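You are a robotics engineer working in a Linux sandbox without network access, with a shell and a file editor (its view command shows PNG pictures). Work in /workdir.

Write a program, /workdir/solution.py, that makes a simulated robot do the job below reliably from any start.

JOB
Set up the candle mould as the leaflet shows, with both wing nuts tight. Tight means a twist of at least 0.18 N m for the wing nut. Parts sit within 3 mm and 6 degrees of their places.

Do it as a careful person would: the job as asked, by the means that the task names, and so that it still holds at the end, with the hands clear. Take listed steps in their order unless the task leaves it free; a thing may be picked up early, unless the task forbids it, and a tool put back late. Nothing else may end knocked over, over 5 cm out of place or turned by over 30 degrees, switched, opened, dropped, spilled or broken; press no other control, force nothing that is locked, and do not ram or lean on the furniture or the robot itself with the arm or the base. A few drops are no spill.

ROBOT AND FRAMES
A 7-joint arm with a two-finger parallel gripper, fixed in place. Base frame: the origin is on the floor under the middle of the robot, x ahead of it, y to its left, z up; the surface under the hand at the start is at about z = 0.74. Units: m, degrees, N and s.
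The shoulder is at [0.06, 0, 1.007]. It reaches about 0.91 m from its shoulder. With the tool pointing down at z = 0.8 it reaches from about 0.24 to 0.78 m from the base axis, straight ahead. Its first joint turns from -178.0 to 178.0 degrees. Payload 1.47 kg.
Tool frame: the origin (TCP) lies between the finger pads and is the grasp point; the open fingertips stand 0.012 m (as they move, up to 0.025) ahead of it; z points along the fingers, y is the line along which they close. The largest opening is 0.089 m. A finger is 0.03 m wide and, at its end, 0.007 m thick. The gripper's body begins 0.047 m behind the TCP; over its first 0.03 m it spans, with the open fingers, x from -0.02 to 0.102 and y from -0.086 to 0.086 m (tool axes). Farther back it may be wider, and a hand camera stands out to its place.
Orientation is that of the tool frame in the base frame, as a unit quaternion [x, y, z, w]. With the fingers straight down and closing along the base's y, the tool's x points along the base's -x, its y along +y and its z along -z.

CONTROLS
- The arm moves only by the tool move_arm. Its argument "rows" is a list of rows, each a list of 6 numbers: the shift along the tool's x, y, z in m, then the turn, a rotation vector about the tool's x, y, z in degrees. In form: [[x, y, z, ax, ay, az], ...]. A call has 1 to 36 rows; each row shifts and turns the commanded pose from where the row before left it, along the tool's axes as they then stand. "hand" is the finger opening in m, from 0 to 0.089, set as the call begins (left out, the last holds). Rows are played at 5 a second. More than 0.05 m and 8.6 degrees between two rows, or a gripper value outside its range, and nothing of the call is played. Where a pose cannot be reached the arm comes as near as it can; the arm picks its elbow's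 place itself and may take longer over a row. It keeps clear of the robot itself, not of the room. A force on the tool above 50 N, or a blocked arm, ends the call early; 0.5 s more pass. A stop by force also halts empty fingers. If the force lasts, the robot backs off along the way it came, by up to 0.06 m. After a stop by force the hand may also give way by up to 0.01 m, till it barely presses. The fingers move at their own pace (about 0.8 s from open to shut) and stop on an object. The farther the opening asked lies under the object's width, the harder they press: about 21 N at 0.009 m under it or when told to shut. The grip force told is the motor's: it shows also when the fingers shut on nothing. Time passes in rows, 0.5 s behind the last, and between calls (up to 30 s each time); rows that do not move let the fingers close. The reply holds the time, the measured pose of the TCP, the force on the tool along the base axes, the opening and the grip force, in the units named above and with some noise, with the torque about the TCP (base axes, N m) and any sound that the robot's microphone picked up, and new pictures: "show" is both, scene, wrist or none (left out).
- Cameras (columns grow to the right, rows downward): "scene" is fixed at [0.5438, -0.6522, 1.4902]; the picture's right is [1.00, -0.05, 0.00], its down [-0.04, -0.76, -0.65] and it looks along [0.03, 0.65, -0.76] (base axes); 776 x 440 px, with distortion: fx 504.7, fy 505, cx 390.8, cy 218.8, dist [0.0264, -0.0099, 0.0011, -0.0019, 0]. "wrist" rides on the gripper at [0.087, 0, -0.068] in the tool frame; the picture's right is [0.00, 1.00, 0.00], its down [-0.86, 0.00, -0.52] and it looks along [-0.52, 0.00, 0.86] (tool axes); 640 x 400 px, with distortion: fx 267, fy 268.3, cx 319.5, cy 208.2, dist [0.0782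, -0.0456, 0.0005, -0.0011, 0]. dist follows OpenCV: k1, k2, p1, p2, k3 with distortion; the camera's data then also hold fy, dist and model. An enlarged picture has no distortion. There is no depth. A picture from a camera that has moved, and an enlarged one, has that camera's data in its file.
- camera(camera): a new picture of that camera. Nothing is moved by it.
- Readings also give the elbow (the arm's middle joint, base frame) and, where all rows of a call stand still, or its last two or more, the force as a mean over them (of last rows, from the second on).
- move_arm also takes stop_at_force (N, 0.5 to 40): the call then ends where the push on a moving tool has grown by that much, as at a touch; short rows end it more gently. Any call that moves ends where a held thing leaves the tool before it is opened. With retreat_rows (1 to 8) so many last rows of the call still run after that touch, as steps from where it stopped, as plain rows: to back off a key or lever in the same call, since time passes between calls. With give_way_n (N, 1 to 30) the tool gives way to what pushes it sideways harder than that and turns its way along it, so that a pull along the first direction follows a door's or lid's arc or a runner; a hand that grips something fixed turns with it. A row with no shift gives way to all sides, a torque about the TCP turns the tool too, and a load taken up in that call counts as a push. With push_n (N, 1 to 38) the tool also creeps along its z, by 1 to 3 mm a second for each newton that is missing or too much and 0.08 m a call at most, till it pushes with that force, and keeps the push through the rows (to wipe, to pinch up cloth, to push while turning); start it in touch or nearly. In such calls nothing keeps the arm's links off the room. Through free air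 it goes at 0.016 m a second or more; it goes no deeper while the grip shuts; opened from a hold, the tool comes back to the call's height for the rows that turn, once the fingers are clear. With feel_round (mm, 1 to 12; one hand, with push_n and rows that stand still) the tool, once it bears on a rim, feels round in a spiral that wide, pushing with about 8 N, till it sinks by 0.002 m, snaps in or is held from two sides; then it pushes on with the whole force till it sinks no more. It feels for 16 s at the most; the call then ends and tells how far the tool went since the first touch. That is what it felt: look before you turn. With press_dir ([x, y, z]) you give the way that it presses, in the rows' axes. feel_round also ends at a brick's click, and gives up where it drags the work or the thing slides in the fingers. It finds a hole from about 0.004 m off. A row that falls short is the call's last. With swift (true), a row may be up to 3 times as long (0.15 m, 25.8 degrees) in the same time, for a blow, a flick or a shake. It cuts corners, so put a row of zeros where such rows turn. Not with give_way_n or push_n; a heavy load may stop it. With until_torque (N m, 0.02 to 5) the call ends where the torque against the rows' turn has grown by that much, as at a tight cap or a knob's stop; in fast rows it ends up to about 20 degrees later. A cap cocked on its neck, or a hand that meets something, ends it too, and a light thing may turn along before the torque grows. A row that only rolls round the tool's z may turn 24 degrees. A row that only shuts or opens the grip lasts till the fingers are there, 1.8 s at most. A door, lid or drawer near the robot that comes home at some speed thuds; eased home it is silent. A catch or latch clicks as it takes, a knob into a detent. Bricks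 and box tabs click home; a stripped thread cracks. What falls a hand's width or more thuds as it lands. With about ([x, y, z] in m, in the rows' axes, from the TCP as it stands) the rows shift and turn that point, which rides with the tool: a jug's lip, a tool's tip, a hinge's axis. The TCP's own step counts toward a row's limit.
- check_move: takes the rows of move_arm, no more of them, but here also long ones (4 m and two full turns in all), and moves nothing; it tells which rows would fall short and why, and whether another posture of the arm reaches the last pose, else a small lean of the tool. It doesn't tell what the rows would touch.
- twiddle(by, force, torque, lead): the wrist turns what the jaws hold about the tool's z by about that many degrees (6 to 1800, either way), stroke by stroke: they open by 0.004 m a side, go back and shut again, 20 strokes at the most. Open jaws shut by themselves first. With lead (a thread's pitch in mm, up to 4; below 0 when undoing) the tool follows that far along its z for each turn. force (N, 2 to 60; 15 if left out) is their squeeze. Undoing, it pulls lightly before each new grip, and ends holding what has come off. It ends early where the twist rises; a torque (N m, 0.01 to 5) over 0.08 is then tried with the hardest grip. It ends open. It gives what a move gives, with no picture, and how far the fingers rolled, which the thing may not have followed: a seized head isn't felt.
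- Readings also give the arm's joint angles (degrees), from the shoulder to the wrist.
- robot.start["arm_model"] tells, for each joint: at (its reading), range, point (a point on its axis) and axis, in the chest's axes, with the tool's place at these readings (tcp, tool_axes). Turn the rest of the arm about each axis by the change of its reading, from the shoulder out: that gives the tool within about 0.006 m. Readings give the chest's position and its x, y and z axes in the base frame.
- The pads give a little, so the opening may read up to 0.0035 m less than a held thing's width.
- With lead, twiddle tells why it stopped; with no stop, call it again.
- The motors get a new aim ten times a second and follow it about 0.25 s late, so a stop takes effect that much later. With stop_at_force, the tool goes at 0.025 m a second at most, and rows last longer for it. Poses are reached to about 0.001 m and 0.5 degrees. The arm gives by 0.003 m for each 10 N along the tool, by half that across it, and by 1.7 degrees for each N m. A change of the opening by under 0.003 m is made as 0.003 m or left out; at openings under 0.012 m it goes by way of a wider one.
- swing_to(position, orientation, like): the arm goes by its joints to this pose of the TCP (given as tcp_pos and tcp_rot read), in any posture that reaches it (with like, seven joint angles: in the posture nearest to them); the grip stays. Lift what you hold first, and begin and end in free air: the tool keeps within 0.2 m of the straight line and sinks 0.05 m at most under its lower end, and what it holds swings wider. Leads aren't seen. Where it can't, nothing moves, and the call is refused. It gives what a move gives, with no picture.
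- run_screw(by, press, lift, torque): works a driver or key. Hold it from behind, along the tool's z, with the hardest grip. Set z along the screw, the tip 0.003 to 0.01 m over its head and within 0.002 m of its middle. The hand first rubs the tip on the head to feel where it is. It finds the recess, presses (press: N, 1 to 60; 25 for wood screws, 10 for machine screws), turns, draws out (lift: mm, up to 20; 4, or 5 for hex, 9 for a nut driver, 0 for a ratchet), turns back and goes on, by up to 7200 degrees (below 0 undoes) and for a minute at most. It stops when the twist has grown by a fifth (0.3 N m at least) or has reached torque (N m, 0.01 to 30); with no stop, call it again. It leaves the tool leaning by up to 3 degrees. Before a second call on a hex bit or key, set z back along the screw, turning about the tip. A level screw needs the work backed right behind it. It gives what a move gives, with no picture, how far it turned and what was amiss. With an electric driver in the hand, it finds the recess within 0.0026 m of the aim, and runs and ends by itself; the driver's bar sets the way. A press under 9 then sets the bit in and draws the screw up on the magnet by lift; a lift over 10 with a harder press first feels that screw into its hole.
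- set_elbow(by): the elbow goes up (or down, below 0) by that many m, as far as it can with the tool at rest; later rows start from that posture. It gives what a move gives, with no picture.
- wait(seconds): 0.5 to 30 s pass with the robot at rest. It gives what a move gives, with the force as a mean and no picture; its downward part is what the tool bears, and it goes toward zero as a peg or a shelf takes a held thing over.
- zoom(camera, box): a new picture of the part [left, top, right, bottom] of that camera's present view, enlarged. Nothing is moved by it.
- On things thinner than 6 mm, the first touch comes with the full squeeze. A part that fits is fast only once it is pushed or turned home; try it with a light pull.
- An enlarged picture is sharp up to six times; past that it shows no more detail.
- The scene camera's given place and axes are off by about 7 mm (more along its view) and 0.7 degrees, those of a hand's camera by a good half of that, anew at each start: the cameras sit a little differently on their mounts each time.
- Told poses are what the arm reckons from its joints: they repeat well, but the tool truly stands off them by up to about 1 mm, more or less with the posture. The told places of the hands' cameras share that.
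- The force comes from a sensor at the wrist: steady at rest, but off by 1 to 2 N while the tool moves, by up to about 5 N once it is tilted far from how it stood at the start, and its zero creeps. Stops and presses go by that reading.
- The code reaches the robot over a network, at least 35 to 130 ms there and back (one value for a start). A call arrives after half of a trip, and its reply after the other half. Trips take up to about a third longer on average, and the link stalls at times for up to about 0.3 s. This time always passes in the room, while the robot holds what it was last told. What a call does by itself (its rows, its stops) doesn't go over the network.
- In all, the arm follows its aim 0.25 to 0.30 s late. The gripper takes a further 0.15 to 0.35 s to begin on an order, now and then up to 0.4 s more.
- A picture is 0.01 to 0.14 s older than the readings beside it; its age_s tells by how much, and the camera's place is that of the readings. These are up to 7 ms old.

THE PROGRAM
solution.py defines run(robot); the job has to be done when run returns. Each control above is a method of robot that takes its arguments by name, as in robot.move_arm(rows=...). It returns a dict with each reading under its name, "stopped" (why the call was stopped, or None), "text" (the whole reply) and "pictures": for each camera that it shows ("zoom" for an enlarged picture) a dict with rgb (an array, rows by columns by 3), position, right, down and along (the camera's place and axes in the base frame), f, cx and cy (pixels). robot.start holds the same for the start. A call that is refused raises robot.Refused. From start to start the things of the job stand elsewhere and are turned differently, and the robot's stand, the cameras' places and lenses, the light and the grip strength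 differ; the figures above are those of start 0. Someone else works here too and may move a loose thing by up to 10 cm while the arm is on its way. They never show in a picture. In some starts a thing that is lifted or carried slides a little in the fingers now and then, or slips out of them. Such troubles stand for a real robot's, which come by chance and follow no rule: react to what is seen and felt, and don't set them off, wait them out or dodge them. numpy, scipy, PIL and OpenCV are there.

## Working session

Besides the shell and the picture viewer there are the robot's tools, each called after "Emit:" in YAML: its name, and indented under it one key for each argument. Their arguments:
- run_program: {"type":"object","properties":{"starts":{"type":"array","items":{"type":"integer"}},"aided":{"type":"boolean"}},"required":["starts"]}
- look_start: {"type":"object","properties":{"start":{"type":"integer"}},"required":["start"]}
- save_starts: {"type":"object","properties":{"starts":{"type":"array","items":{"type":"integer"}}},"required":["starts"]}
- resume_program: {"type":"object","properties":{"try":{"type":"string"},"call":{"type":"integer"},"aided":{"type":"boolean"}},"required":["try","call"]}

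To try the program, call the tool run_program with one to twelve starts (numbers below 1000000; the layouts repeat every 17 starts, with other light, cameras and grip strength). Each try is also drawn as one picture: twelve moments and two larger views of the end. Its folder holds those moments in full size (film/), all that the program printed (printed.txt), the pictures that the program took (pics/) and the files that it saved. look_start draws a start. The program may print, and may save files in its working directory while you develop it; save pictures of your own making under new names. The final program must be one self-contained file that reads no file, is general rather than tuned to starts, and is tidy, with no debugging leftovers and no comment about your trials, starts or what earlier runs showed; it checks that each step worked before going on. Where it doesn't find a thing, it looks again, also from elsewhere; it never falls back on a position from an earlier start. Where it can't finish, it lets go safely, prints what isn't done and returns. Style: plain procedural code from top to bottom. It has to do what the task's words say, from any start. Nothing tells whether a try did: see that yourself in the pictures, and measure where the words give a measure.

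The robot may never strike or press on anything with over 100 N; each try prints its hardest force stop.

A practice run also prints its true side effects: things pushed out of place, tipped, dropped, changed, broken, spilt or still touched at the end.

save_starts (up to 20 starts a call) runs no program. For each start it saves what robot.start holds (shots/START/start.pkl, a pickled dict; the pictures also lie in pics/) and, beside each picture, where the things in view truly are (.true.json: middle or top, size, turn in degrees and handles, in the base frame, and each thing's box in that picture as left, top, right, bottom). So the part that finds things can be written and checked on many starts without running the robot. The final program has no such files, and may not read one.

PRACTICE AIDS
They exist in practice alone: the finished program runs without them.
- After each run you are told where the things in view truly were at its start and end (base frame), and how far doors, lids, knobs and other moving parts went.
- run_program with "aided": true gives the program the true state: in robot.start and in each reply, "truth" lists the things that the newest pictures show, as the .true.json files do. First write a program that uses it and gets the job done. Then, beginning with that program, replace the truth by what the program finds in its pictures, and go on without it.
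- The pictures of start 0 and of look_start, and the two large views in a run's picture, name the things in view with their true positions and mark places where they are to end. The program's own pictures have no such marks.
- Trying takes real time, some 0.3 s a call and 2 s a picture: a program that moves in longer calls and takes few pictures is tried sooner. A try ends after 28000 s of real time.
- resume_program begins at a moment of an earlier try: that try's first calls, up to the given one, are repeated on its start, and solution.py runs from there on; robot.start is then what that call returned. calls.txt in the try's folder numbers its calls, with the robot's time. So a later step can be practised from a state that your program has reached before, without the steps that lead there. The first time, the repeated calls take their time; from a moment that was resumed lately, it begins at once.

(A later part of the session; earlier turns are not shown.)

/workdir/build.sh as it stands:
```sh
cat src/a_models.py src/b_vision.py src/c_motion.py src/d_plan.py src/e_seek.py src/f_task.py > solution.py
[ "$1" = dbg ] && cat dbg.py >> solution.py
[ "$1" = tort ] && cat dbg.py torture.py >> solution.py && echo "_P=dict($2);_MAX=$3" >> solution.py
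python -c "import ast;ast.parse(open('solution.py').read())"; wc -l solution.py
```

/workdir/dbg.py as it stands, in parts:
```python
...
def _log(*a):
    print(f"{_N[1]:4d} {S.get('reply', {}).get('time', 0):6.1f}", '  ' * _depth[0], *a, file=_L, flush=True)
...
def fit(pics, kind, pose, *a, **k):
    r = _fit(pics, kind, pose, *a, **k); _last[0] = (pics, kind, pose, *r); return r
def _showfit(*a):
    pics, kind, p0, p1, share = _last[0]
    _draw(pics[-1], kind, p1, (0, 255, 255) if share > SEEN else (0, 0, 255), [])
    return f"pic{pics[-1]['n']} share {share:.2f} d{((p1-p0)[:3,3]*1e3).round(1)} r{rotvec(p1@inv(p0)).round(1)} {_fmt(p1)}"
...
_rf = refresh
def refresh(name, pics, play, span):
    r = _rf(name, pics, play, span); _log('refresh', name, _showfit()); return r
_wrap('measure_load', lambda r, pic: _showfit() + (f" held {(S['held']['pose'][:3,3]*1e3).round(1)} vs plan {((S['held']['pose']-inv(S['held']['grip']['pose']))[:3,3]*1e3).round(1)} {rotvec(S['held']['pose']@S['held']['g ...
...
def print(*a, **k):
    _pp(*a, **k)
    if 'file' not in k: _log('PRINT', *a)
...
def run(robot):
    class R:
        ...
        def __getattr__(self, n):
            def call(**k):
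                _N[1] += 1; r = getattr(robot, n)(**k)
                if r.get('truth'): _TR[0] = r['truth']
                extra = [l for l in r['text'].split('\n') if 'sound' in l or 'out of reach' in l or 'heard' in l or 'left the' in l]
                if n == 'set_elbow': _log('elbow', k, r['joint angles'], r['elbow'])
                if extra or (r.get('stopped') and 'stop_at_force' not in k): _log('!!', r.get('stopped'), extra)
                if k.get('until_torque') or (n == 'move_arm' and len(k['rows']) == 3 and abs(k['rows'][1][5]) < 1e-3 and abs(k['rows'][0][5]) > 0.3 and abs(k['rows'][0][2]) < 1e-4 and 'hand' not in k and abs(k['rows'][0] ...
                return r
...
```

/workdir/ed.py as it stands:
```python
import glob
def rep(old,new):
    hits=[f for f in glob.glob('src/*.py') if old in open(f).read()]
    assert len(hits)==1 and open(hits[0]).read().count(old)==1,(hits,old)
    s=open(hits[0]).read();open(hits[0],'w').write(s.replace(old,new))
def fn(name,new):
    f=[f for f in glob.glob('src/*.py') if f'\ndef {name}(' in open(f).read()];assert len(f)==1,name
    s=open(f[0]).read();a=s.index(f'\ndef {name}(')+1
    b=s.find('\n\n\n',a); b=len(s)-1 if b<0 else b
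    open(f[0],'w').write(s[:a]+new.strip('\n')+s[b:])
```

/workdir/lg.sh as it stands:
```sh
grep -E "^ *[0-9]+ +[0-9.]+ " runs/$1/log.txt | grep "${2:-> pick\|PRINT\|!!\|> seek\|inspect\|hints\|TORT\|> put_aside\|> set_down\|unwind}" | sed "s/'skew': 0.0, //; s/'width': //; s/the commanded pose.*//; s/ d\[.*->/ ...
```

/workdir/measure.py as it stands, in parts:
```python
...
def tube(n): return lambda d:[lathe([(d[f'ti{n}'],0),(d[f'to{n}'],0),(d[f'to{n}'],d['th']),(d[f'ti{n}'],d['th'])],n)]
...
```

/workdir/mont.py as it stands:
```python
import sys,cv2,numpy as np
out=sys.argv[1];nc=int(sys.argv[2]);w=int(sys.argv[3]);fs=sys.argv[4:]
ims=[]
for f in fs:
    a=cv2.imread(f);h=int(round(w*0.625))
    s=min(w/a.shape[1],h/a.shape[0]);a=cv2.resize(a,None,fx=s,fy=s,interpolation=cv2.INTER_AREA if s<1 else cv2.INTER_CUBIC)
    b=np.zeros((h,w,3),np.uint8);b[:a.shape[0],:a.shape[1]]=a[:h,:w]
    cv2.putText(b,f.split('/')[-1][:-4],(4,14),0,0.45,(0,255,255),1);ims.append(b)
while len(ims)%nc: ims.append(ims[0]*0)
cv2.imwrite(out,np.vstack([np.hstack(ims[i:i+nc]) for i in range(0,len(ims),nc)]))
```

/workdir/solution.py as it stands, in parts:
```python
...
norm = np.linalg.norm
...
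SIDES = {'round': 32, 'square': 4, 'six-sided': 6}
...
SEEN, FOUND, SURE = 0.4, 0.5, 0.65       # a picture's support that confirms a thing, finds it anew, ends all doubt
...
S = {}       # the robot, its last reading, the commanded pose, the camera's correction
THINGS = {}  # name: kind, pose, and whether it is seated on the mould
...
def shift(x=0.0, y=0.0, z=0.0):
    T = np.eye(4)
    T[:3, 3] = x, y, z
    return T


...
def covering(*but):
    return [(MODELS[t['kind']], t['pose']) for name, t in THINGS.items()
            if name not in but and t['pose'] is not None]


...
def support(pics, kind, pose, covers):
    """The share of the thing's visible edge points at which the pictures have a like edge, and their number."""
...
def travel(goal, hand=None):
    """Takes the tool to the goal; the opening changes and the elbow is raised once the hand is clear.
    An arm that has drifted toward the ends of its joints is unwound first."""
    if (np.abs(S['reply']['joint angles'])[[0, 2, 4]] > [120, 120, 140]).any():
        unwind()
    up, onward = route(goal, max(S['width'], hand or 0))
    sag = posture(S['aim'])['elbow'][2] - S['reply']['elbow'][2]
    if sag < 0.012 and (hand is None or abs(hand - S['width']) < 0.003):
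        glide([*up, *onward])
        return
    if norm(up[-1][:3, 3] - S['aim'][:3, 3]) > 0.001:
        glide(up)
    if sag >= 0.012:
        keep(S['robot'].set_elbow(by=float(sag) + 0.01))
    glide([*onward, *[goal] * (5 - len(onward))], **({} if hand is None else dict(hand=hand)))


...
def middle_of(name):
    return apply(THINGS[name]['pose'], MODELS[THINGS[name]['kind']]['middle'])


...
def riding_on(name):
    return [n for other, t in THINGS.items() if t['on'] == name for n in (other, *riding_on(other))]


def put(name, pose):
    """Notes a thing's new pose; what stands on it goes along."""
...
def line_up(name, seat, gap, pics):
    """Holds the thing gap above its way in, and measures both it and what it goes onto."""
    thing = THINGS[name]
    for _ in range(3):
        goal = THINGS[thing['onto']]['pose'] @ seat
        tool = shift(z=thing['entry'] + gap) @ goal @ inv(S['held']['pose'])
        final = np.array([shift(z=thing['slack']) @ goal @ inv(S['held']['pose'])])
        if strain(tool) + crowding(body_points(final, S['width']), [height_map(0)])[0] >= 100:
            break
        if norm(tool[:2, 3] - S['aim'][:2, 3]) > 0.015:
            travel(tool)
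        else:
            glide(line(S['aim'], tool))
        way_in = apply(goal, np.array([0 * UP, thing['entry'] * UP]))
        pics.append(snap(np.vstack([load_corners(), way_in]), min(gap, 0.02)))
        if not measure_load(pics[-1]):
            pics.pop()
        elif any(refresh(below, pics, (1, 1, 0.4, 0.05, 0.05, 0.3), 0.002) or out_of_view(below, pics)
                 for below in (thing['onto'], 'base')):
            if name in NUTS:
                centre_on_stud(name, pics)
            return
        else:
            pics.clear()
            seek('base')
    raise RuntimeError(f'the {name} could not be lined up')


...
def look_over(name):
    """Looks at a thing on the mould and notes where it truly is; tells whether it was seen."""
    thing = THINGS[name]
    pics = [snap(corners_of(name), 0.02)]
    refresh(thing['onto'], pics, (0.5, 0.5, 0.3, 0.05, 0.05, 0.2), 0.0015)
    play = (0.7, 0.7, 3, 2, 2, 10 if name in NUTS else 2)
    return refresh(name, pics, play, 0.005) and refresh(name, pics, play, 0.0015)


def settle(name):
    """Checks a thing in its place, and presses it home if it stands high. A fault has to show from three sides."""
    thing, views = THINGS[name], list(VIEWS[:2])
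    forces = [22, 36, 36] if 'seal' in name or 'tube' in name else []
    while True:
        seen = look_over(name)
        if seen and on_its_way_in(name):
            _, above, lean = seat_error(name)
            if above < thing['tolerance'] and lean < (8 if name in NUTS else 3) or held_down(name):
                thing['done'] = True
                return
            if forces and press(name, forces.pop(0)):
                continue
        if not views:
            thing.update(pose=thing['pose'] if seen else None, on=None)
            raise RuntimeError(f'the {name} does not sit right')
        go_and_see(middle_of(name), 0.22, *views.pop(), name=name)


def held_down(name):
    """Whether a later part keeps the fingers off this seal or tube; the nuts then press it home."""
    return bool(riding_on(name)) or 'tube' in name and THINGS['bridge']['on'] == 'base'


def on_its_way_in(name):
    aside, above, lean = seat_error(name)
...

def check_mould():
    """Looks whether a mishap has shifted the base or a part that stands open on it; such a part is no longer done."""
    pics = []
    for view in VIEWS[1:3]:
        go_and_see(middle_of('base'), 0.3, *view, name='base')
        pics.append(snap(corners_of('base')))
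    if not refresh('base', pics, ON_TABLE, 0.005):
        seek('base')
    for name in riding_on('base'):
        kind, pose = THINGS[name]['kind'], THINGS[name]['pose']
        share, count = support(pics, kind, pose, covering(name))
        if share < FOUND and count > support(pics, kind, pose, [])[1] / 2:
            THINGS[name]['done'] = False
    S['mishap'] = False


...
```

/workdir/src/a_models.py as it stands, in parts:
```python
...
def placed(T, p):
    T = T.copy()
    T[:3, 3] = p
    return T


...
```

```bash
cd /workdir && for r in 031 032 033; do echo == $r; grep -h "< look_over" runs/${r}_*/log.txt | awk '{gsub(/[\[\]]/,""); n++; a=$(NF-2); if ($(NF-3)=="True" && a>0.0012) print $1,$5,$6,$(NF-2),$(NF-1),$NF; if ($(NF-3)!="True") f++} END {print n, "not seen", f}' | tr '\n' ';'; echo; done; sh lg.sh 033_start175 "" 190 | tail -32
```

```text
== 031
73 square seal 0.0013 0.0041 0.8945;74 round seal 0.0015 0.0040 0.7368;196 round seal 0.0016 0.0042 1.8146;122 not seen ;
== 032
116 square seal 0.0020 0.0046 0.6748;124 square seal 0.0024 0.0006 1.1366;181 square pin 0.0039 0.0002 3.1793;187 square seal 0.0030 0.0025 1.1967;539 round tube 0.0026 0.0008 2.1294;112 round seal 0.0013 0.0041 1.4215;116 not seen ;
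== 033
242 square tube 0.0024 -0.0005 0.1047;340 square pin 0.0019 0.0009 2.4478;346 round tube 0.0027 -0.0017 3.1254;98 six-sided seal 0.0014 0.0047 0.3414;625 second nut 0.0013 -0.0008 0.1769;81 round seal 0.0015 0.0042 1.0270;311 square pin 0.0017 0.0030 0.3110;315 square pin 0.0021 0.0026 0.3187;135 not seen 3;
 369  705.3      < hints [pic112 pic113 pic114 pic115] bridge arr = [[ 596.3 -154.4  772. ] [ 624.4 -157.4  770.8] [ 654.3 -144.9  739.9] [ 552.3 -134.9  739.9]] 
 375  737.0      < inspect bridge [ 596.3 -154.4  772. ] = True pic118 share 0.65 -> T[ 596.2 -160.7  767.6] tilt73.5 yaw178.5 TRUE [ 599. -156.  769.]
 375  737.0  > pick bridge {0.021, 'cost': 13.669, 'total': 15.357}spare
 382  757.8  > set_down T[ 401.8 -114.   751. ] tilt23.7 yaw160.5
 383  757.8    !! stopped in row 8: the held thing left the tool; 
 384  761.6  PRINT trying again: the bridge slipped out of the fingers
 384  761.6    > seek bridge
 393  780.2      < hints [pic120 pic121 pic122 pic123] bridge arr = [[ 586.2 -149.1  767.9] [ 467.3 -108.4  739.9] [ 483.3 -256.4  739.9] [ 545.3 -102.4  739.9]] 
 397  803.3      < inspect bridge [ 586.2 -149.1  767.9] = True pic125 share 0.87 -> T[ 587.7 -141.7  767.1] tilt91.3 yaw-19.1 TRUE [ 588. -150.  765.]
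 409  827.7  PRINT trying again: the six-sided pin does not sit right
 409  827.7    > seek six-sided pin
 417  844.9      < hints [pic132 pic133 pic134 pic135] six-sided pin arr = [[ 486.1 -257.1  739.9] [ 630.1 -229.1  739.9] [ 544.1 -105.1  739.9]] 
 421  857.5      < inspect six-sided pin [ 486.1 -257.1  739.9] = False pic137 share 0.00 d[-0.6 -2.4 -6.2] r[-1.6  0.6  0.5] T[ 475.4 -240.3  731.9] tilt54.7 yaw20.9 TRUE [ 608. -114.  822.
 425  867.0      > unwind
 429  877.4      < inspect six-sided pin [ 630.1 -229.1  739.9] = False pic139 share 0.02 d[-2.6  1.8 -5.7] r[-1.5  0.4  4.1] T[ 634.8 -157.4  751.2] tilt94.5 yaw-19.5 TRUE [ 608. -114.  822
 433  888.6      < inspect six-sided pin [ 544.1 -105.1  739.9] = False pic141 share 0.02 d[-0.9 -4.6  5.2] r[1.7 5.  3.1] T[506.4 -91.2 780.1] tilt85.2 yaw62.2 TRUE [ 608. -114.  822.] [605
 447  912.4      < hints [pic142 pic143 pic144 pic145] six-sided pin arr = [[783.6 678.  746.6] [397.1 647.8 746.6] [478.  602.  739.9] [802.  622.  739.9]] 
 451  919.9      < inspect six-sided pin [783.6 678.  746.6] = False pic150 share 0.06 d[-3.   4.   4.3] r[ 3.  -4.2  2.9] T[848.6 685.1 777.5] tilt77.1 yaw-64.2 TRUE [ 608. -114.  822.] [60
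 455  927.8      < inspect six-sided pin [397.1 647.8 746.6] = False pic152 share 0.04 d[-0.6 -4.2  1.5] r[-1.6 -0.4 -3.6] T[421.9 692.6 755.6] tilt47.3 yaw-49.6 TRUE [ 608. -114.  822.] [60
 460  937.5      < inspect six-sided pin [478.  602.  739.9] = False pic154 share 0.05 d[-4.3  1.6  9.4] r[-0.7 -4.8  0.8] T[525.5 604.8 789.8] tilt84.8 yaw-93.7 TRUE [ 608. -114.  822.] [60
 464  944.3      < inspect six-sided pin [802.  622.  739.9] = False pic156 share 0.03 d[-0.7 -2.4  0.8] r[-0.4  0.9  0.5] T[774.5 633.3 788.4] tilt112.9 yaw99.8 TRUE [ 608. -114.  822.] [60
 472  968.0      < hints [pic157 pic158 pic159 pic160] six-sided pin arr = [[ 484.1 -257.1  739.9] [ 540.1 -101.1  739.9] [728.1 -31.1 739.9]] 
 477  981.5      < inspect six-sided pin [ 484.1 -257.1  739.9] = False pic162 share 0.00 d[ 0.5  3.  -8.8] r[2.3 1.6 1.1] T[ 500.  -298.2  773.4] tilt109.3 yaw-160.2 TRUE [ 608. -114.  822.
 481  993.0      < inspect six-sided pin [ 540.1 -101.1  739.9] = False pic164 share 0.04 d[ -3.6 -14.8  -3.4] r[-0.9  0.9  9.5] T[ 502.2 -122.1  746.5] tilt64.6 yaw80.3 TRUE [ 608. -114.  8
 485 1005.0      < inspect six-sided pin [728.1 -31.1 739.9] = False pic166 share 0.02 d[-5.4  2.  -4.3] r[-0.5  2.4 -0.7] T[653.6 -11.5 785.3] tilt98.5 yaw93.7 TRUE [ 608. -114.  822.] [605
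 495 1028.1      < hints [pic167 pic168 pic169 pic170] six-sided pin arr = [[ 486.1 -257.1  739.9] [ 546.1 -107.1  739.9] [ 658.1 -129.1  739.9]] 
 499 1039.9      < inspect six-sided pin [ 486.1 -257.1  739.9] = False pic172 share 0.00 d[-3.2 -3.8  1. ] r[-2.4  0.5 -1.6] T[ 489.  -280.   739.1] tilt42.5 yaw161.2 TRUE [ 608. -114.  822
 504 1051.9      < inspect six-sided pin [ 546.1 -107.1  739.9] = False pic174 share 0.02 d[-2.2 -4.1 -7.1] r[-1.8 -6.4  2. ] T[ 505.7 -114.6  784.4] tilt97.3 yaw74.0 TRUE [ 608. -114.  822.
 508 1063.8      < inspect six-sided pin [ 658.1 -129.1  739.9] = False pic176 share 0.01 d[ 1.5 -3.9  7.6] r[ 9.9  2.  -1.6] T[643.2 -67.9 800.7] tilt122.0 yaw4.7 TRUE [ 608. -114.  822.] [
 508 1063.8  PRINT giving up: the six-sided pin was not found
 510 1071.7  PRINT not in place: six-sided pin, square tube, six-sided tube, bridge, first nut, second nut - not tight: first nut, second nut
 510 1071.7  PRINT calls 510 pics 177 cpu 260 time 1071.7 ['square tube', 'six-sided pin', 'six-sided tube', 'bridge', 'first nut', 'second nut'] [0, 0]
```

```bash
cd /workdir && sh lg.sh 033_start175 "" 170 | sed -n '7,44p' | grep -v hints; python3 mont.py m.png 2 640 runs/033_start175/v/114.jpg runs/033_start175/v/127.jpg runs/033_start175/v/129.jpg runs/033_start175/v/133.jpg
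```

```text
  36   88.2  > pick round seal {0.046, 'cost': 0.532, 'total': 4.588}final>seat
  72  151.5  > pick square seal {0.046, 'cost': 0.562, 'total': 4.425}final>seat
 107  207.9  > pick six-sided seal {0.046, 'cost': 1.196, 'total': 4.757}final>seat
 130  245.9  > pick square pin {0.005, 'cost': 0.016, 'total': 0.016}final>seat
 148  275.0  > pick round pin {0.005, 'cost': 0.0, 'total': 0.03}final>seat
 165  302.5  > pick six-sided pin {0.005, 'cost': 0.0, 'total': 0.024}final>seat
 182  332.0  > pick six-sided tube {0.046, 'cost': 0.001, 'total': 0.84}final>seat
 192  350.7    !! None ['heard: thud']
 192  352.9    TORTURE six-sided tube 9 17 T[ 638.2 -123.6  978.8] tilt179.7 yaw-68.2
 193  354.3  PRINT trying again: the six-sided tube slipped out of the fingers
 193  354.3    > seek six-sided tube
 205  390.3      < inspect six-sided tube [ 723.6 -172.7  764.9] = True pic64 share 0.75 -> T[ 754.5 -198.3  763.3] tilt90.1 yaw50.2 TRUE [755. 113. 780.] [736. 263. 780.
 210  399.9  !! None ['out of reach, approached as far as the arm can: row 1']
 224  417.9  > pick six-sided tube {0.053, 'cost': 5.202, 'total': 13.612}move
 230  428.7  > set_down T[ 390.  -149.3  762.9] tilt90.0 yaw-18.0
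 238  442.0  > pick round tube {0.046, 'cost': 0.082, 'total': 0.13}final>seat
 257  477.0  > pick square tube {0.046, 'cost': 0.14, 'total': 0.287}final>seat
 276  512.2  > pick six-sided tube {0.053, 'cost': 6.105, 'total': 8.146}move
 283  523.3  > set_down T[ 402.4 -111.2  739.9] tilt0.0 yaw72.0
 289  534.8  > pick six-sided tube {0.046, 'cost': 0.023, 'total': 0.072}final>seat
 307  567.3  > pick bridge {0.02, 'cost': 2.197, 'total': 2.441}move
 314  578.2  > set_down T[ 402.4 -111.2  740. ] tilt0.0 yaw-139.8
 316  583.0    TORTURE bridge 12 25 T[ 531.  -140.8  947.8] tilt172.8 yaw0.5
 317  584.7  PRINT trying again: the bridge slipped out of the fingers
 317  584.7    > seek bridge
 332  634.8      < inspect bridge [ 597.8 -154.2  772.1] = True pic102 share 0.70 -> T[ 598.  -161.2  773.1] tilt75.4 yaw174.8 TRUE [ 599. -156.  769.]
 353  680.7  > pick bridge {0.015, 'cost': 10.123, 'total': 12.254}spare
 361  693.2    > seek bridge
 375  737.0      < inspect bridge [ 596.3 -154.4  772. ] = True pic118 share 0.65 -> T[ 596.2 -160.7  767.6] tilt73.5 yaw178.5 TRUE [ 599. -156.  769.]
 375  737.0  > pick bridge {0.021, 'cost': 13.669, 'total': 15.357}spare
 382  757.8  > set_down T[ 401.8 -114.   751. ] tilt23.7 yaw160.5
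 383  757.8    !! stopped in row 8: the held thing left the tool; 
 384  761.6  PRINT trying again: the bridge slipped out of the fingers
 384  761.6    > seek bridge
```

View /workdir/m.png

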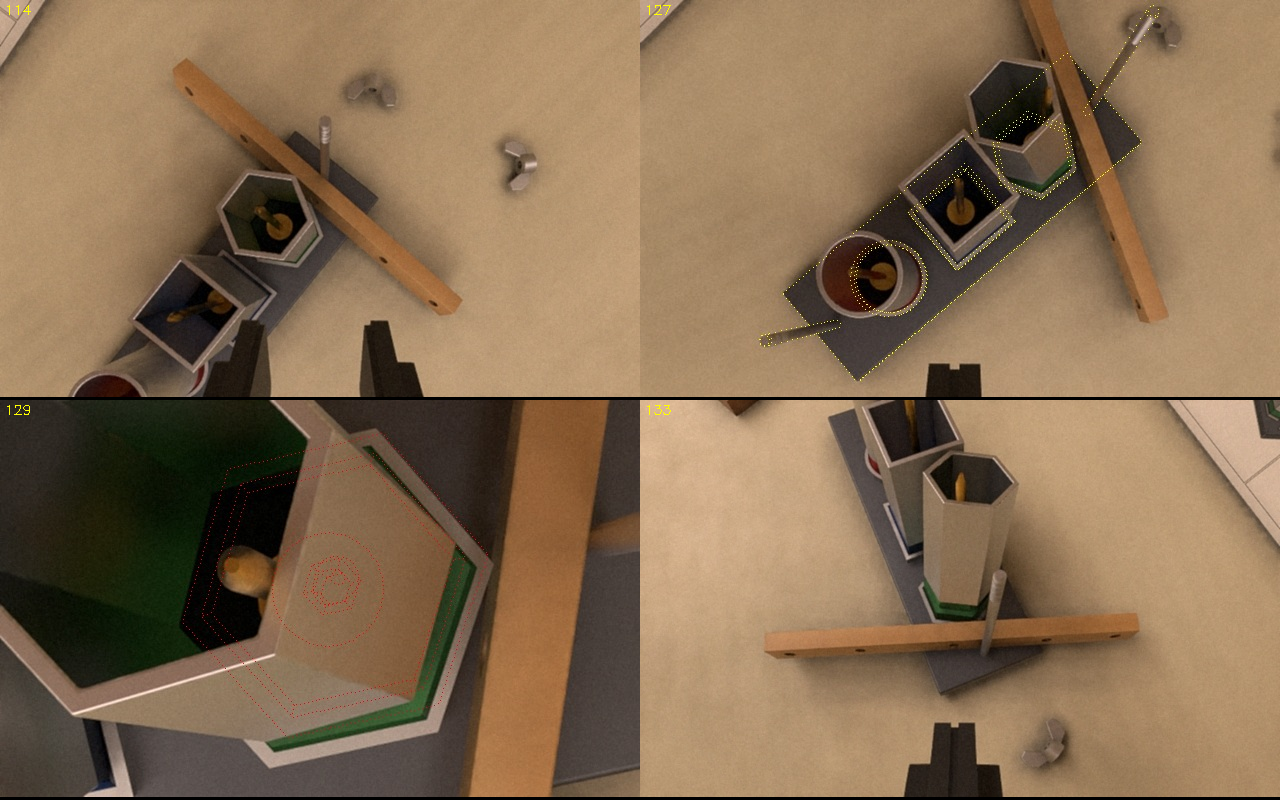

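```bash
cd /workdir && ls runs/033_start178; grep -n -i "force\|50" runs/033_start178/calls.txt | grep -v stop_at_force | head -5 | cut -c1-200; head -5 runs/033_start178/calls.txt | cut -c1-250; grep -i "stopped" runs/033_start178/calls.txt | cut -c1-220 | awk '{print}' | grep -iv "grown\|touch" | head -20
```

```text
calls.txt
film
film.png
log.txt
pics
pics.pkl
printed.txt
solution.py
v
50:50 103.2 s zoom
81:81 150.0 s zoom
144:144 250.9 s move_arm
150:150 264.2 s move_arm
250:250 480.6 s move_arm
1 3.5 s swing_to
2 5.4 s move_arm
3 5.5 s zoom
4 8.0 s move_arm
5 8.2 s zoom
```

```bash
cd /workdir && grep -n "press\|sink.* 3[0-9] \|sink.* 2[0-9] " runs/033_start178/log.txt | cut -c1-170 | head -20; python3 - <<'E'
import re
for l in open('/workdir/runs/033_start178/log.txt'):
    m=re.search(r'F\[(.*?)\]',l)
    if m and max(abs(float(x)) for x in m.group(1).split(','))>6: print(l[:200].rstrip())
E
sh lg.sh 033_start178 "> pick\|> set_down\|PRINT" 110
```

```text
48:  50  103.0  > press round seal 22
74:  73  138.7  > press square seal 22
101:  98  178.7  > press six-sided seal 22
143: 136  241.2    < sink 0.0210 20 0.0020 = False z856.2 err[ 1.6  2.  11.7] F[-3.4, -0.4, 15.6] w0.0048 g26.5 J[21, 33, 6, 90, -4, 56, -34]
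 136  241.2    < sink 0.0210 20 0.0020 = False z856.2 err[ 1.6  2.  11.7] F[-3.4, -0.4, 15.6] w0.0048 g26.5 J[21, 33, 6, 90, -4, 56, -34]
  33   69.9  > pick round seal {0.046, 'cost': 0.0, 'total': 4.391}final>seat
  56  111.8  > pick square seal {0.046, 'cost': 0.63, 'total': 4.71}final>seat
  81  149.9  > pick six-sided seal {0.046, 'cost': 1.082, 'total': 4.771}final>seat
 104  187.4  > pick square pin {0.005, 'cost': 0.004, 'total': 0.004}final>seat
 122  216.8  > pick round pin {0.005, 'cost': 0.0, 'total': 0.003}final>seat
 140  245.8  > pick six-sided pin {0.005, 'cost': 0.004, 'total': 0.011}final>seat
 157  274.1  > pick six-sided tube {0.046, 'cost': 0.001, 'total': 0.646}final>seat
 167  293.2  PRINT trying again: the six-sided tube slipped out of the fingers
 183  338.9  > pick six-sided tube {0.053, 'cost': 5.281, 'total': 8.227}move
 189  354.9  > set_down T[401.8 307.8 739.9] tilt0.0 yaw12.0
 195  366.3  > pick six-sided tube {0.046, 'cost': 0.001, 'total': 0.647}final>seat
 214  401.9  > pick round tube {0.046, 'cost': 0.184, 'total': 0.719}final>seat
 232  440.6  > pick square tube {0.046, 'cost': 0.727, 'total': 1.113}final>seat
 241  458.1  PRINT trying again: the square tube slipped out of the fingers
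 259  497.7  > pick square tube {0.046, 'cost': 4.396, 'total': 13.025}move
 265  510.5  > set_down T[428.6 278.1 762.8] tilt90.0 yaw-138.0
 273  525.8  > pick square tube {0.046, 'cost': 2.951, 'total': 4.992}move
 279  535.0  > set_down T[401.8 307.8 739.9] tilt0.0 yaw-18.0
 285  547.2  > pick square tube {0.046, 'cost': 0.278, 'total': 0.369}final>seat
 303  584.7  > pick bridge {0.02, 'cost': 1.522, 'total': 1.688}move
 310  599.2  > set_down T[401.8 307.8 739.9] tilt0.0 yaw-78.9
 313  607.0  PRINT trying again: the bridge slipped out of the fingers
 329  646.0  > pick bridge {0.02, 'cost': 1.354, 'total': 6.094}final>seat
 345  679.4  > pick first nut {0.04, 'cost': 1.689, 'total': 5.298}final>seat
 354  701.8  PRINT trying again: the first nut slipped out of the fingers
 376  778.8  > pick first nut {0.04, 'cost': 1.222, 'total': 2.267}final>seat
 393  806.7  > pick second nut {0.04, 'cost': 3.926, 'total': 6.282}move
 400  820.5  > set_down T[ 508.9 -100.4  743.9] tilt30.0 yaw166.4
 403  827.9  PRINT trying again: the second nut slipped out of the fingers
 425  904.3  > pick second nut {0.04, 'cost': 4.685, 'total': 6.62}final>seat
 434  925.5  PRINT trying again: the second nut slipped out of the fingers
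 450  965.9  > pick second nut {0.04, 'cost': 2.315, 'total': 17.112}move
 457  979.1  > set_down T[512.  -86.1 747.9] tilt90.0 yaw-12.0
 475 1050.2  > pick second nut {0.04, 'cost': 4.056, 'total': 6.01}final>seat
 495 1093.3  PRINT the mould is set up and both nuts are tight
 495 1093.3  PRINT calls 495 pics 155 cpu 244 time 1093.3 [] [2, 2]
```

```bash
cd /workdir && cp -r src src_033 && cat > e9.py <<'E'
from ed import *
rep('''    An arm that has drifted toward the ends of its joints is unwound first."""
    if (np.abs(S['reply']['joint angles'])[[0, 2, 4]] > [120, 120, 140]).any():
''','''    With the hand empty, an arm that is drifting toward the ends of its joints is unwound first."""
    if not S['held'] and (np.abs(S['reply']['joint angles'])[[0, 2, 4]] > [120, 82, 140]).any():
''')
fn('refresh','''
def refresh(name, pics, play, span, aside=0.0):
    """Fits a thing anew near its noted pose and, while in doubt, from so far to each side of it.
    Tells whether the pictures show it there."""
    thing, fits = THINGS[name], []
    for x, y in dict.fromkeys([(0, 0), (aside, 0), (-aside, 0), (0, aside), (0, -aside)]):
        pose, share = fit(pics, thing['kind'], shift(x, y) @ thing['pose'], play, span, covering(name))
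        fits.append((pose, share - 0.1 * bool(x or y)))
        if fits[-1][1] > SURE + 0.05:
            break
    pose, share = max(fits, key=lambda f: f[1])
    if share > SEEN:
        put(name, pose)
    return share > SEEN
''')
rep("(1, 1, 0.4, 0.05, 0.05, 0.3), 0.002) or","(1, 1, 0.4, 0.05, 0.05, 0.3), 0.002, 0.002) or")
rep("(0.5, 0.5, 0.3, 0.05, 0.05, 0.2), 0.0015)","(0.5, 0.5, 0.3, 0.05, 0.05, 0.2), 0.0015, 0 if 'tube' in name else 0.002)")
rep(" else 3) or held_down(name):"," else 3) or riding_on(name):")
rep('''def held_down(name):
    """Whether a later part keeps the fingers off this seal or tube; the nuts then press it home."""
    return bool(riding_on(name)) or 'tube' in name and THINGS['bridge']['on'] == 'base'


''','')
rep('''    """Checks a thing in its place, and presses it home if it stands high. A fault has to show from three sides."""
''','''    """Checks a thing in its place, and presses it home if it stands high; a seal that holds a pin is left to its tube.
    A fault has to show from three sides."""
''')
rep('''def check_mould():''','''def shielded(name):
    """Whether this seal, pin or tube is under the bridge or within its tube, where no mishap reaches it."""
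    shape, _, part = name.partition(' ')
    return shape in SIDES and (THINGS['bridge']['on'] == 'base'
                               or part != 'tube' and norm(middle_of(f'{shape} tube') - middle_of(name)) < 0.06)


def check_mould():''')
rep("        if share < FOUND and count > support(pics, kind, pose, [])[1] / 2:","        if share < FOUND and count > support(pics, kind, pose, [])[1] / 2 and not shielded(name):")
E
python3 e9.py && python3 - <<'E'
s=open('/workdir/dbg.py').read()
s=s.replace("def refresh(name, pics, play, span):\n    r = _rf(name, pics, play, span); _log('refresh', name, _showfit()); return r","def refresh(name, pics, *a):\n    r = _rf(name, pics, *a); _log('refresh', name, _showfit(), 'NOW', (THINGS[name]['pose'][:3,3]*1e3).round(1)); return r")
s=s.replace("                if k.get('until_torque')","                if r.get('stopped') and 'stop_at_force' in k: _log('stop', k['stop_at_force'], r['stopped'][:150])\n                if k.get('until_torque')")
open('/workdir/dbg.py','w').write(s)
E
sh build.sh && awk 'length>120' solution.py; grep -n "mishap" solution.py
```

```text
1696 solution.py
    poses = [placed(start, [*start[:2, 3], path[0, 2, 3]]), *path[1:-1], placed(goal, [*goal[:2, 3], path[-1, 2, 3]]), goal]
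1496:    """Whether this seal, pin or tube is under the bridge or within its tube, where no mishap reaches it."""
1503:    """Looks whether a mishap has shifted the base or a part that stands open on it; such a part is no longer done."""
1515:    S['mishap'] = False
1654:    elif S['mishap']:
1676:    S.update(robot=robot, held=None, mishap=False, surveys=0, table=TABLE, mount_error=np.eye(4))
1687:            S['mishap'] = True
```

```bash
cd /workdir && python3 - <<'E'
from ed import *
rep('''    poses = [placed(start, [*start[:2, 3], path[0, 2, 3]]), *path[1:-1], placed(goal, [*goal[:2, 3], path[-1, 2, 3]]), goal]
''','''    poses = [placed(start, [*start[:2, 3], path[0, 2, 3]]), *path[1:-1],
             placed(goal, [*goal[:2, 3], path[-1, 2, 3]]), goal]
''')
E
sh build.sh tort "seal=.25,pin=.3,tube=.35,bridge=.5,nut=.4" 4
```

```text
1801 solution.py
```

Emit:
run_program:
  starts: [173,175,179,180,300,301,302,303]
  aided: true

```text
start 173: the program ran to its end; ended at 977 s after 481 calls; force stops 0; side effects: none; picture: runs/034_start173/film.png
truly, at the start (base frame, m): round seal middle [0.733, -0.488, 0.752], turned 70.0 degrees; round mould tube middle [0.759, 0.243, 0.78], turned 103.0 degrees; wick pin middle [0.678, 0.237, 0.797], turned 88.0 degrees; square seal middle [0.717, -0.268, 0.752], turned 108.0 degrees; square mould tube middle [0.626, 0.312, 0.78], turned -147.0 degrees; wick pin middle [0.677, 0.187, 0.797], turned 88.0 degrees; six-sided seal middle [0.586, -0.301, 0.752], turned -52.0 degrees; six-sided mould tube middle [0.382, 0.113, 0.78], turned 99.0 degrees; wick pin middle [0.675, 0.137, 0.797], turned 88.0 degrees; wick bridge middle [0.529, 0.017, 0.747], turned -89.0 degrees; wing nut middle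 [0.776, -0.065, 0.748], turned -71.0 degrees; wing nut middle [0.521, -0.388, 0.748], turned 79.0 degrees; pin block middle [0.677, 0.187, 0.748], turned -92.0 degrees; mould base middle [0.605, -0.05, 0.81], turned -90.0 degrees
truly, at the end (base frame, m): round seal middle [0.605, 0.018, 0.767], turned 80.0 degrees; round mould tube middle [0.606, 0.019, 0.811], turned 36.0 degrees; wick pin middle [0.606, -0.118, 0.821], turned -30.0 degrees; square seal middle [0.605, -0.05, 0.767], turned 90.0 degrees; square mould tube middle [0.606, -0.05, 0.811], turned 90.0 degrees; wick pin middle [0.606, -0.05, 0.821], turned -109.0 degrees; six-sided seal middle [0.605, -0.118, 0.767], turned 90.0 degrees; six-sided mould tube middle [0.605, -0.118, 0.811], turned -30.0 degrees; wick pin middle [0.606, 0.018, 0.821], turned 10.0 degrees; wick bridge middle [0.606, -0.049, 0.858], turned -90.0 degrees; wing nut middle [0.605, -0.169, 0.881], turned 164.0 degrees; wing nut middle [0.605, 0.069, 0.881], turned -1.0 degrees; mould base middle [0.605, -0.05, 0.81], turned -90.0 degrees; pin block middle [0.677, 0.187, 0.748], turned -92.0 degrees
trying again: the square pin does not sit right
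trying again: the square pin slipped out of the fingers
trying again: the six-sided tube slipped out of the fingers
trying again: the round tube slipped out of the fingers
trying again: the bridge slipped out of the fingers
the mould is set up and both nuts are tight
calls 481 pics 148 cpu 137 time 976.7 [] [2, 2]

start 175: the program ran to its end; ended at 1101 s after 526 calls; force stops 0; side effects: none; picture: runs/034_start175/film.png
truly, at the start (base frame, m): round seal middle [0.692, -0.303, 0.752], turned 72.0 degrees; round mould tube middle [0.755, 0.113, 0.78], turned 118.0 degrees; wick pin middle [0.454, 0.257, 0.797], turned 114.0 degrees; square seal middle [0.592, -0.465, 0.752], turned -159.0 degrees; square mould tube middle [0.736, 0.263, 0.78], turned -39.0 degrees; wick pin middle [0.474, 0.211, 0.797], turned 114.0 degrees; six-sided seal middle [0.499, -0.134, 0.752], turned 174.0 degrees; six-sided mould tube middle [0.709, -0.138, 0.78], turned 70.0 degrees; wick pin middle [0.494, 0.165, 0.797], turned 114.0 degrees; wick bridge middle [0.807, -0.174, 0.747], turned -87.0 degrees; wing nut middle [0.492, -0.276, 0.748], turned 138.0 degrees; wing nut middle [0.621, -0.248, 0.748], turned -152.0 degrees; pin block middle [0.474, 0.211, 0.748], turned -66.0 degrees; mould base middle [0.605, -0.05, 0.81], turned -90.0 degrees
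truly, at the end (base frame, m): round seal middle [0.605, 0.018, 0.767], turned 145.0 degrees; round mould tube middle [0.605, 0.019, 0.811], turned 172.0 degrees; wick pin middle [0.606, -0.118, 0.821], turned -1.0 degrees; square seal middle [0.605, -0.05, 0.767], turned -180.0 degrees; square mould tube middle [0.605, -0.05, 0.811], turned -90.0 degrees; wick pin middle [0.605, -0.05, 0.821], turned 30.0 degrees; six-sided seal middle [0.605, -0.118, 0.768], turned 30.0 degrees; six-sided mould tube middle [0.606, -0.118, 0.811], turned 91.0 degrees; wick pin middle [0.606, 0.018, 0.821], turned 25.0 degrees; wick bridge middle [0.606, -0.05, 0.858], turned 90.0 degrees; wing nut middle [0.605, 0.069, 0.881], turned 0.0 degrees; wing nut middle [0.605, -0.169, 0.881], turned 165.0 degrees; mould base middle [0.605, -0.05, 0.81], turned -90.0 degrees; pin block middle [0.474, 0.21, 0.748], turned -66.0 degrees
trying again: the six-sided tube slipped out of the fingers
trying again: the bridge slipped out of the fingers
trying again: the bridge slipped out of the fingers
the mould is set up and both nuts are tight
calls 526 pics 167 cpu 247 time 1101.4 [] [2, 2]

start 179: the program ran to its end; ended at 1307 s after 580 calls; force stops 0; side effects: none; picture: runs/034_start179/film.png
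truly, at the start (base frame, m): round seal middle [0.606, -0.362, 0.752], turned -160.0 degrees; round mould tube middle [0.86, 0.285, 0.78], turned -125.0 degrees; wick pin middle [0.64, 0.304, 0.797], turned 65.0 degrees; square seal middle [0.48, -0.039, 0.752], turned 75.0 degrees; square mould tube middle [0.632, 0.437, 0.78], turned 44.0 degrees; wick pin middle [0.618, 0.259, 0.797], turned 65.0 degrees; six-sided seal middle [0.731, -0.142, 0.752], turned -126.0 degrees; six-sided mould tube middle [0.417, 0.115, 0.78], turned 143.0 degrees; wick pin middle [0.597, 0.213, 0.797], turned 65.0 degrees; wick bridge middle [0.715, 0.177, 0.747], turned 84.0 degrees; wing nut middle [0.497, -0.197, 0.748], turned -102.0 degrees; wing nut middle [0.569, -0.18, 0.748], turned 101.0 degrees
truly, at the end (base frame, m): round seal middle [0.605, 0.068, 0.767], turned 79.0 degrees; round mould tube middle [0.606, 0.069, 0.811], turned 11.0 degrees; wick pin middle [0.605, -0.067, 0.821], turned -46.0 degrees; square seal middle [0.605, 0.0, 0.767], turned 90.0 degrees; square mould tube middle [0.605, 0.0, 0.811], turned -90.0 degrees; wick pin middle [0.606, 0.0, 0.821], turned 30.0 degrees; six-sided seal middle [0.605, -0.067, 0.767], turned 90.0 degrees; six-sided mould tube middle [0.606, -0.067, 0.811], turned 150.0 degrees; wick pin middle [0.605, 0.069, 0.821], turned 115.0 degrees; wick bridge middle [0.606, 0.0, 0.858], turned -90.0 degrees; wing nut middle [0.605, -0.119, 0.881], turned 165.0 degrees; wing nut middle [0.605, 0.119, 0.881], turned -150.0 degrees; mould base middle [0.605, 0.0, 0.81], turned -90.0 degrees; pin block middle [0.618, 0.259, 0.748], turned -115.0 degrees
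trying again: the six-sided pin slipped out of the fingers
trying again: the six-sided tube slipped out of the fingers
trying again: the round tube slipped out of the fingers
trying again: the bridge slipped out of the fingers
trying again: the first nut slipped out of the fingers
the mould is set up and both nuts are tight
calls 580 pics 182 cpu 308 time 1306.9 [] [2, 2]

start 180: the program ran to its end; ended at 1690 s after 676 calls; force stops 0; side effects: none; picture: runs/034_start180/film.png
truly, at the start (base frame, m): round seal middle [0.609, -0.274, 0.752], turned -108.0 degrees; round mould tube middle [0.691, 0.397, 0.78], turned 61.0 degrees; wick pin middle [0.546, 0.373, 0.797], turned 114.0 degrees; square seal middle [0.489, -0.196, 0.752], turned -123.0 degrees; square mould tube middle [0.448, 0.114, 0.78], turned -16.0 degrees; wick pin middle [0.566, 0.328, 0.797], turned 114.0 degrees; six-sided seal middle [0.717, -0.191, 0.752], turned -37.0 degrees; six-sided mould tube middle [0.873, 0.355, 0.78], turned 171.0 degrees; wick pin middle [0.586, 0.282, 0.797], turned 114.0 degrees; wick bridge middle [0.736, 0.006, 0.747], turned 78.0 degrees; wing nut middle [0.509, -0.117, 0.748], turned -35.0 degrees; wing nut middle [0.478, 0.047, 0.748], turned 111.0 degrees; mould base middle [0.605, 0.05, 0.81], turned -90.0 degrees; pin block middle [0.566, 0.328, 0.748], turned -66.0 degrees
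truly, at the end (base frame, m): round seal middle [0.605, 0.119, 0.767], turned -164.0 degrees; round mould tube middle [0.605, 0.118, 0.811], turned 113.0 degrees; wick pin middle [0.605, -0.018, 0.821], turned 90.0 degrees; square seal middle [0.605, 0.05, 0.767], turned 0.0 degrees; square mould tube middle [0.605, 0.05, 0.811], turned 180.0 degrees; wick pin middle [0.606, 0.05, 0.821], turned 30.0 degrees; six-sided seal middle [0.605, -0.018, 0.768], turned -30.0 degrees; six-sided mould tube middle [0.605, -0.018, 0.811], turned 150.0 degrees; wick pin middle [0.605, 0.118, 0.821], turned 159.0 degrees; wick bridge middle [0.606, 0.05, 0.858], turned 90.0 degrees; wing nut middle [0.605, 0.169, 0.881], turned -15.0 degrees; wing nut middle [0.431, -0.066, 0.748], turned 128.0 degrees; mould base middle [0.605, 0.05, 0.81], turned -90.0 degrees; pin block middle [0.566, 0.328, 0.748], turned -66.0 degrees
trying again: the square tube slipped out of the fingers
trying again: row 1 steps farther than a row can; nothing moved
trying again: the six-sided tube slipped out of the fingers
trying again: the six-sided tube slipped out of the fingers
trying again: the six-sided tube slipped out of the fingers
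trying again: the first nut slipped out of the fingers
trying again: the second nut slipped out of the fingers
trying again: the second nut slipped out of the fingers
giving up: the second nut was not found
not in place: second nut - not tight: first nut, second nut
calls 676 pics 223 cpu 516 time 1690.3 ['second nut'] [0, 0]

start 300: the program ran to its end; ended at 625 s after 331 calls; force stops 0; side effects: none; picture: runs/034_start300/film.png
truly, at the start (base frame, m): round seal middle [0.608, -0.394, 0.752], turned -19.0 degrees; round mould tube middle [0.738, 0.256, 0.78], turned -22.0 degrees; wick pin middle [0.55, 0.287, 0.797], turned 123.0 degrees; square seal middle [0.707, -0.144, 0.752], turned 41.0 degrees; square mould tube middle [0.68, 0.349, 0.78], turned -16.0 degrees; wick pin middle [0.577, 0.246, 0.797], turned 123.0 degrees; six-sided seal middle [0.402, -0.264, 0.752], turned -93.0 degrees; six-sided mould tube middle [0.851, 0.288, 0.78], turned 123.0 degrees; wick pin middle [0.605, 0.204, 0.797], turned 123.0 degrees; wick bridge middle [0.727, 0.041, 0.747], turned -80.0 degrees; wing nut middle [0.488, -0.114, 0.748], turned -26.0 degrees; wing nut middle [0.596, -0.203, 0.748], turned -84.0 degrees
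truly, at the end (base frame, m): round seal middle [0.606, 0.068, 0.767], turned 88.0 degrees; round mould tube middle [0.606, 0.068, 0.811], turned 32.0 degrees; wick pin middle [0.606, -0.067, 0.821], turned 31.0 degrees; square seal middle [0.605, 0.001, 0.767], turned -90.0 degrees; square mould tube middle [0.605, 0.001, 0.811], turned 90.0 degrees; wick pin middle [0.605, 0.0, 0.821], turned 150.0 degrees; six-sided seal middle [0.605, -0.067, 0.767], turned 30.0 degrees; six-sided mould tube middle [0.606, -0.068, 0.811], turned -29.0 degrees; wick pin middle [0.606, 0.068, 0.821], turned -146.0 degrees; wick bridge middle [0.668, -0.003, 0.747], turned -89.0 degrees; wing nut middle [0.488, -0.114, 0.748], turned -26.0 degrees; wing nut middle [0.596, -0.203, 0.748], turned -84.0 degrees; mould base middle [0.605, 0.0, 0.81], turned -90.0 degrees; pin block middle [0.577, 0.246, 0.748], turned -57.0 degrees; leaflet middle [0.89, -0.009, 0.873], turned -94.0 degrees
trying again: the square tube slipped out of the fingers
trying again: the six-sided tube slipped out of the fingers
trying again: the bridge slipped out of the fingers
giving up: the bridge lies where the hand cannot take it
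not in place: bridge, first nut, second nut - not tight: first nut, second nut
calls 331 pics 104 cpu 103 time 625.0 ['bridge', 'first nut', 'second nut'] [0, 0]

start 301: the program ran to its end; ended at 890 s after 428 calls; force stops 0; side effects: none; picture: runs/034_start301/film.png
truly, at the start (base frame, m): round seal middle [0.584, -0.136, 0.752], turned -123.0 degrees; round mould tube middle [0.789, 0.08, 0.78], turned 107.0 degrees; wick pin middle [0.638, 0.525, 0.797], turned 85.0 degrees; square seal middle [0.661, -0.01, 0.752], turned -12.0 degrees; square mould tube middle [0.534, 0.427, 0.78], turned 0.0 degrees; wick pin middle [0.634, 0.476, 0.797], turned 85.0 degrees; six-sided seal middle [0.735, -0.127, 0.752], turned -58.0 degrees; six-sided mould tube middle [0.461, 0.218, 0.78], turned -121.0 degrees; wick pin middle [0.63, 0.426, 0.797], turned 85.0 degrees; wick bridge middle [0.696, 0.233, 0.747], turned -80.0 degrees; wing nut middle [0.417, 0.146, 0.748], turned -154.0 degrees; wing nut middle [0.426, -0.002, 0.748], turned -42.0 degrees; mould base middle [0.605, 0.2, 0.81], turned -90.0 degrees
truly, at the end (base frame, m): round seal middle [0.605, 0.268, 0.767], turned -26.0 degrees; round mould tube middle [0.606, 0.268, 0.811], turned -175.0 degrees; wick pin middle [0.605, 0.132, 0.821], turned -30.0 degrees; square seal middle [0.605, 0.201, 0.767], turned 0.0 degrees; square mould tube middle [0.605, 0.201, 0.811], turned 90.0 degrees; wick pin middle [0.606, 0.201, 0.821], turned 45.0 degrees; six-sided seal middle [0.605, 0.132, 0.767], turned 150.0 degrees; six-sided mould tube middle [0.605, 0.132, 0.811], turned 90.0 degrees; wick pin middle [0.606, 0.268, 0.821], turned 95.0 degrees; wick bridge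 middle [0.605, 0.2, 0.858], turned -90.0 degrees; wing nut middle [0.605, 0.081, 0.881], turned 151.0 degrees; wing nut middle [0.605, 0.319, 0.881], turned 29.0 degrees; mould base middle [0.605, 0.2, 0.81], turned -90.0 degrees
trying again: the six-sided tube slipped out of the fingers
trying again: the bridge slipped out of the fingers
trying again: the bridge slipped out of the fingers
trying again: the second nut slipped out of the fingers
the mould is set up and both nuts are tight
calls 428 pics 136 cpu 174 time 889.7 [] [2, 2]

start 302: the program ran to its end; ended at 887 s after 448 calls; force stops 0; side effects: none; picture: runs/034_start302/film.png
truly, at the start (base frame, m): round seal middle [0.624, -0.341, 0.752], turned -105.0 degrees; round mould tube middle [0.764, 0.312, 0.78], turned -8.0 degrees; wick pin middle [0.562, 0.422, 0.797], turned 82.0 degrees; square seal middle [0.509, 0.134, 0.752], turned -47.0 degrees; square mould tube middle [0.819, 0.418, 0.78], turned 26.0 degrees; wick pin middle [0.555, 0.373, 0.797], turned 82.0 degrees; six-sided seal middle [0.481, 0.056, 0.752], turned -8.0 degrees; six-sided mould tube middle [0.744, 0.132, 0.78], turned 8.0 degrees; wick pin middle [0.547, 0.323, 0.797], turned 82.0 degrees; wick bridge middle [0.753, -0.11, 0.747], turned 58.0 degrees; wing nut middle [0.476, -0.091, 0.748], turned 137.0 degrees; wing nut middle [0.599, -0.166, 0.748], turned 40.0 degrees
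truly, at the end (base frame, m): round seal middle [0.605, 0.168, 0.767], turned -13.0 degrees; round mould tube middle [0.605, 0.168, 0.811], turned 53.0 degrees; wick pin middle [0.606, 0.032, 0.821], turned 90.0 degrees; square seal middle [0.605, 0.1, 0.767], turned 90.0 degrees; square mould tube middle [0.606, 0.1, 0.811], turned -180.0 degrees; wick pin middle [0.605, 0.1, 0.821], turned 46.0 degrees; six-sided seal middle [0.606, 0.032, 0.767], turned 30.0 degrees; six-sided mould tube middle [0.606, 0.032, 0.811], turned 150.0 degrees; wick pin middle [0.606, 0.168, 0.821], turned 105.0 degrees; wick bridge middle [0.605, 0.101, 0.858], turned 90.0 degrees; wing nut middle [0.605, -0.019, 0.881], turned -179.0 degrees; wing nut middle [0.605, 0.219, 0.881], turned 15.0 degrees; mould base middle [0.605, 0.1, 0.81], turned -90.0 degrees
trying again: the six-sided tube slipped out of the fingers
trying again: the square tube slipped out of the fingers
trying again: the square tube slipped out of the fingers
the mould is set up and both nuts are tight
calls 448 pics 133 cpu 153 time 886.8 [] [2, 2]

start 303: the program ran to its end; ended at 1060 s after 460 calls; force stops 0; side effects: none; picture: runs/034_start303/film.png
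truly, at the start (base frame, m): round seal middle [0.58, -0.3, 0.752], turned -164.0 degrees; round mould tube middle [0.655, 0.342, 0.78], turned 164.0 degrees; wick pin middle [0.497, 0.195, 0.797], turned 61.0 degrees; square seal middle [0.489, 0.01, 0.752], turned -18.0 degrees; square mould tube middle [0.572, 0.183, 0.78], turned -168.0 degrees; wick pin middle [0.473, 0.152, 0.797], turned 61.0 degrees; six-sided seal middle [0.661, -0.261, 0.752], turned 36.0 degrees; six-sided mould tube middle [0.662, 0.189, 0.78], turned -120.0 degrees; wick pin middle [0.449, 0.108, 0.797], turned 61.0 degrees; wick bridge middle [0.716, -0.048, 0.747], turned -98.0 degrees; wing nut middle [0.367, -0.275, 0.748], turned -18.0 degrees; wing nut middle [0.491, -0.46, 0.748], turned -151.0 degrees; pin block middle [0.473, 0.152, 0.748], turned -119.0 degrees; mould base middle [0.605, -0.05, 0.81], turned -90.0 degrees
truly, at the end (base frame, m): round seal middle [0.605, 0.019, 0.768], turned 123.0 degrees; round mould tube middle [0.605, 0.02, 0.811], turned -32.0 degrees; wick pin middle [0.604, -0.118, 0.821], turned -45.0 degrees; square seal middle [0.604, -0.05, 0.767], turned 90.0 degrees; square mould tube middle [0.604, -0.05, 0.811], turned -1.0 degrees; wick pin middle [0.604, -0.05, 0.821], turned 30.0 degrees; six-sided seal middle [0.604, -0.118, 0.767], turned -150.0 degrees; six-sided mould tube middle [0.604, -0.118, 0.811], turned 150.0 degrees; wick pin middle [0.605, 0.02, 0.821], turned -21.0 degrees; wick bridge middle [0.603, -0.051, 0.873], turned 90.0 degrees; wing nut middle [0.367, -0.275, 0.748], turned -18.0 degrees; wing nut middle [0.491, -0.46, 0.748], turned -151.0 degrees; mould base middle [0.604, -0.05, 0.81], turned -90.0 degrees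; pin block middle [0.473, 0.151, 0.748], turned -119.0 degrees
trying again: the square tube slipped out of the fingers
trying again: the round tube slipped out of the fingers
trying again: the bridge slipped out of the fingers
trying again: the bridge slipped out of the fingers
giving up: the bridge lies where the hand cannot take it
not in place: bridge, first nut, second nut - not tight: first nut, second nut
calls 460 pics 155 cpu 269 time 1059.7 ['bridge', 'first nut', 'second nut'] [0, 0]
```

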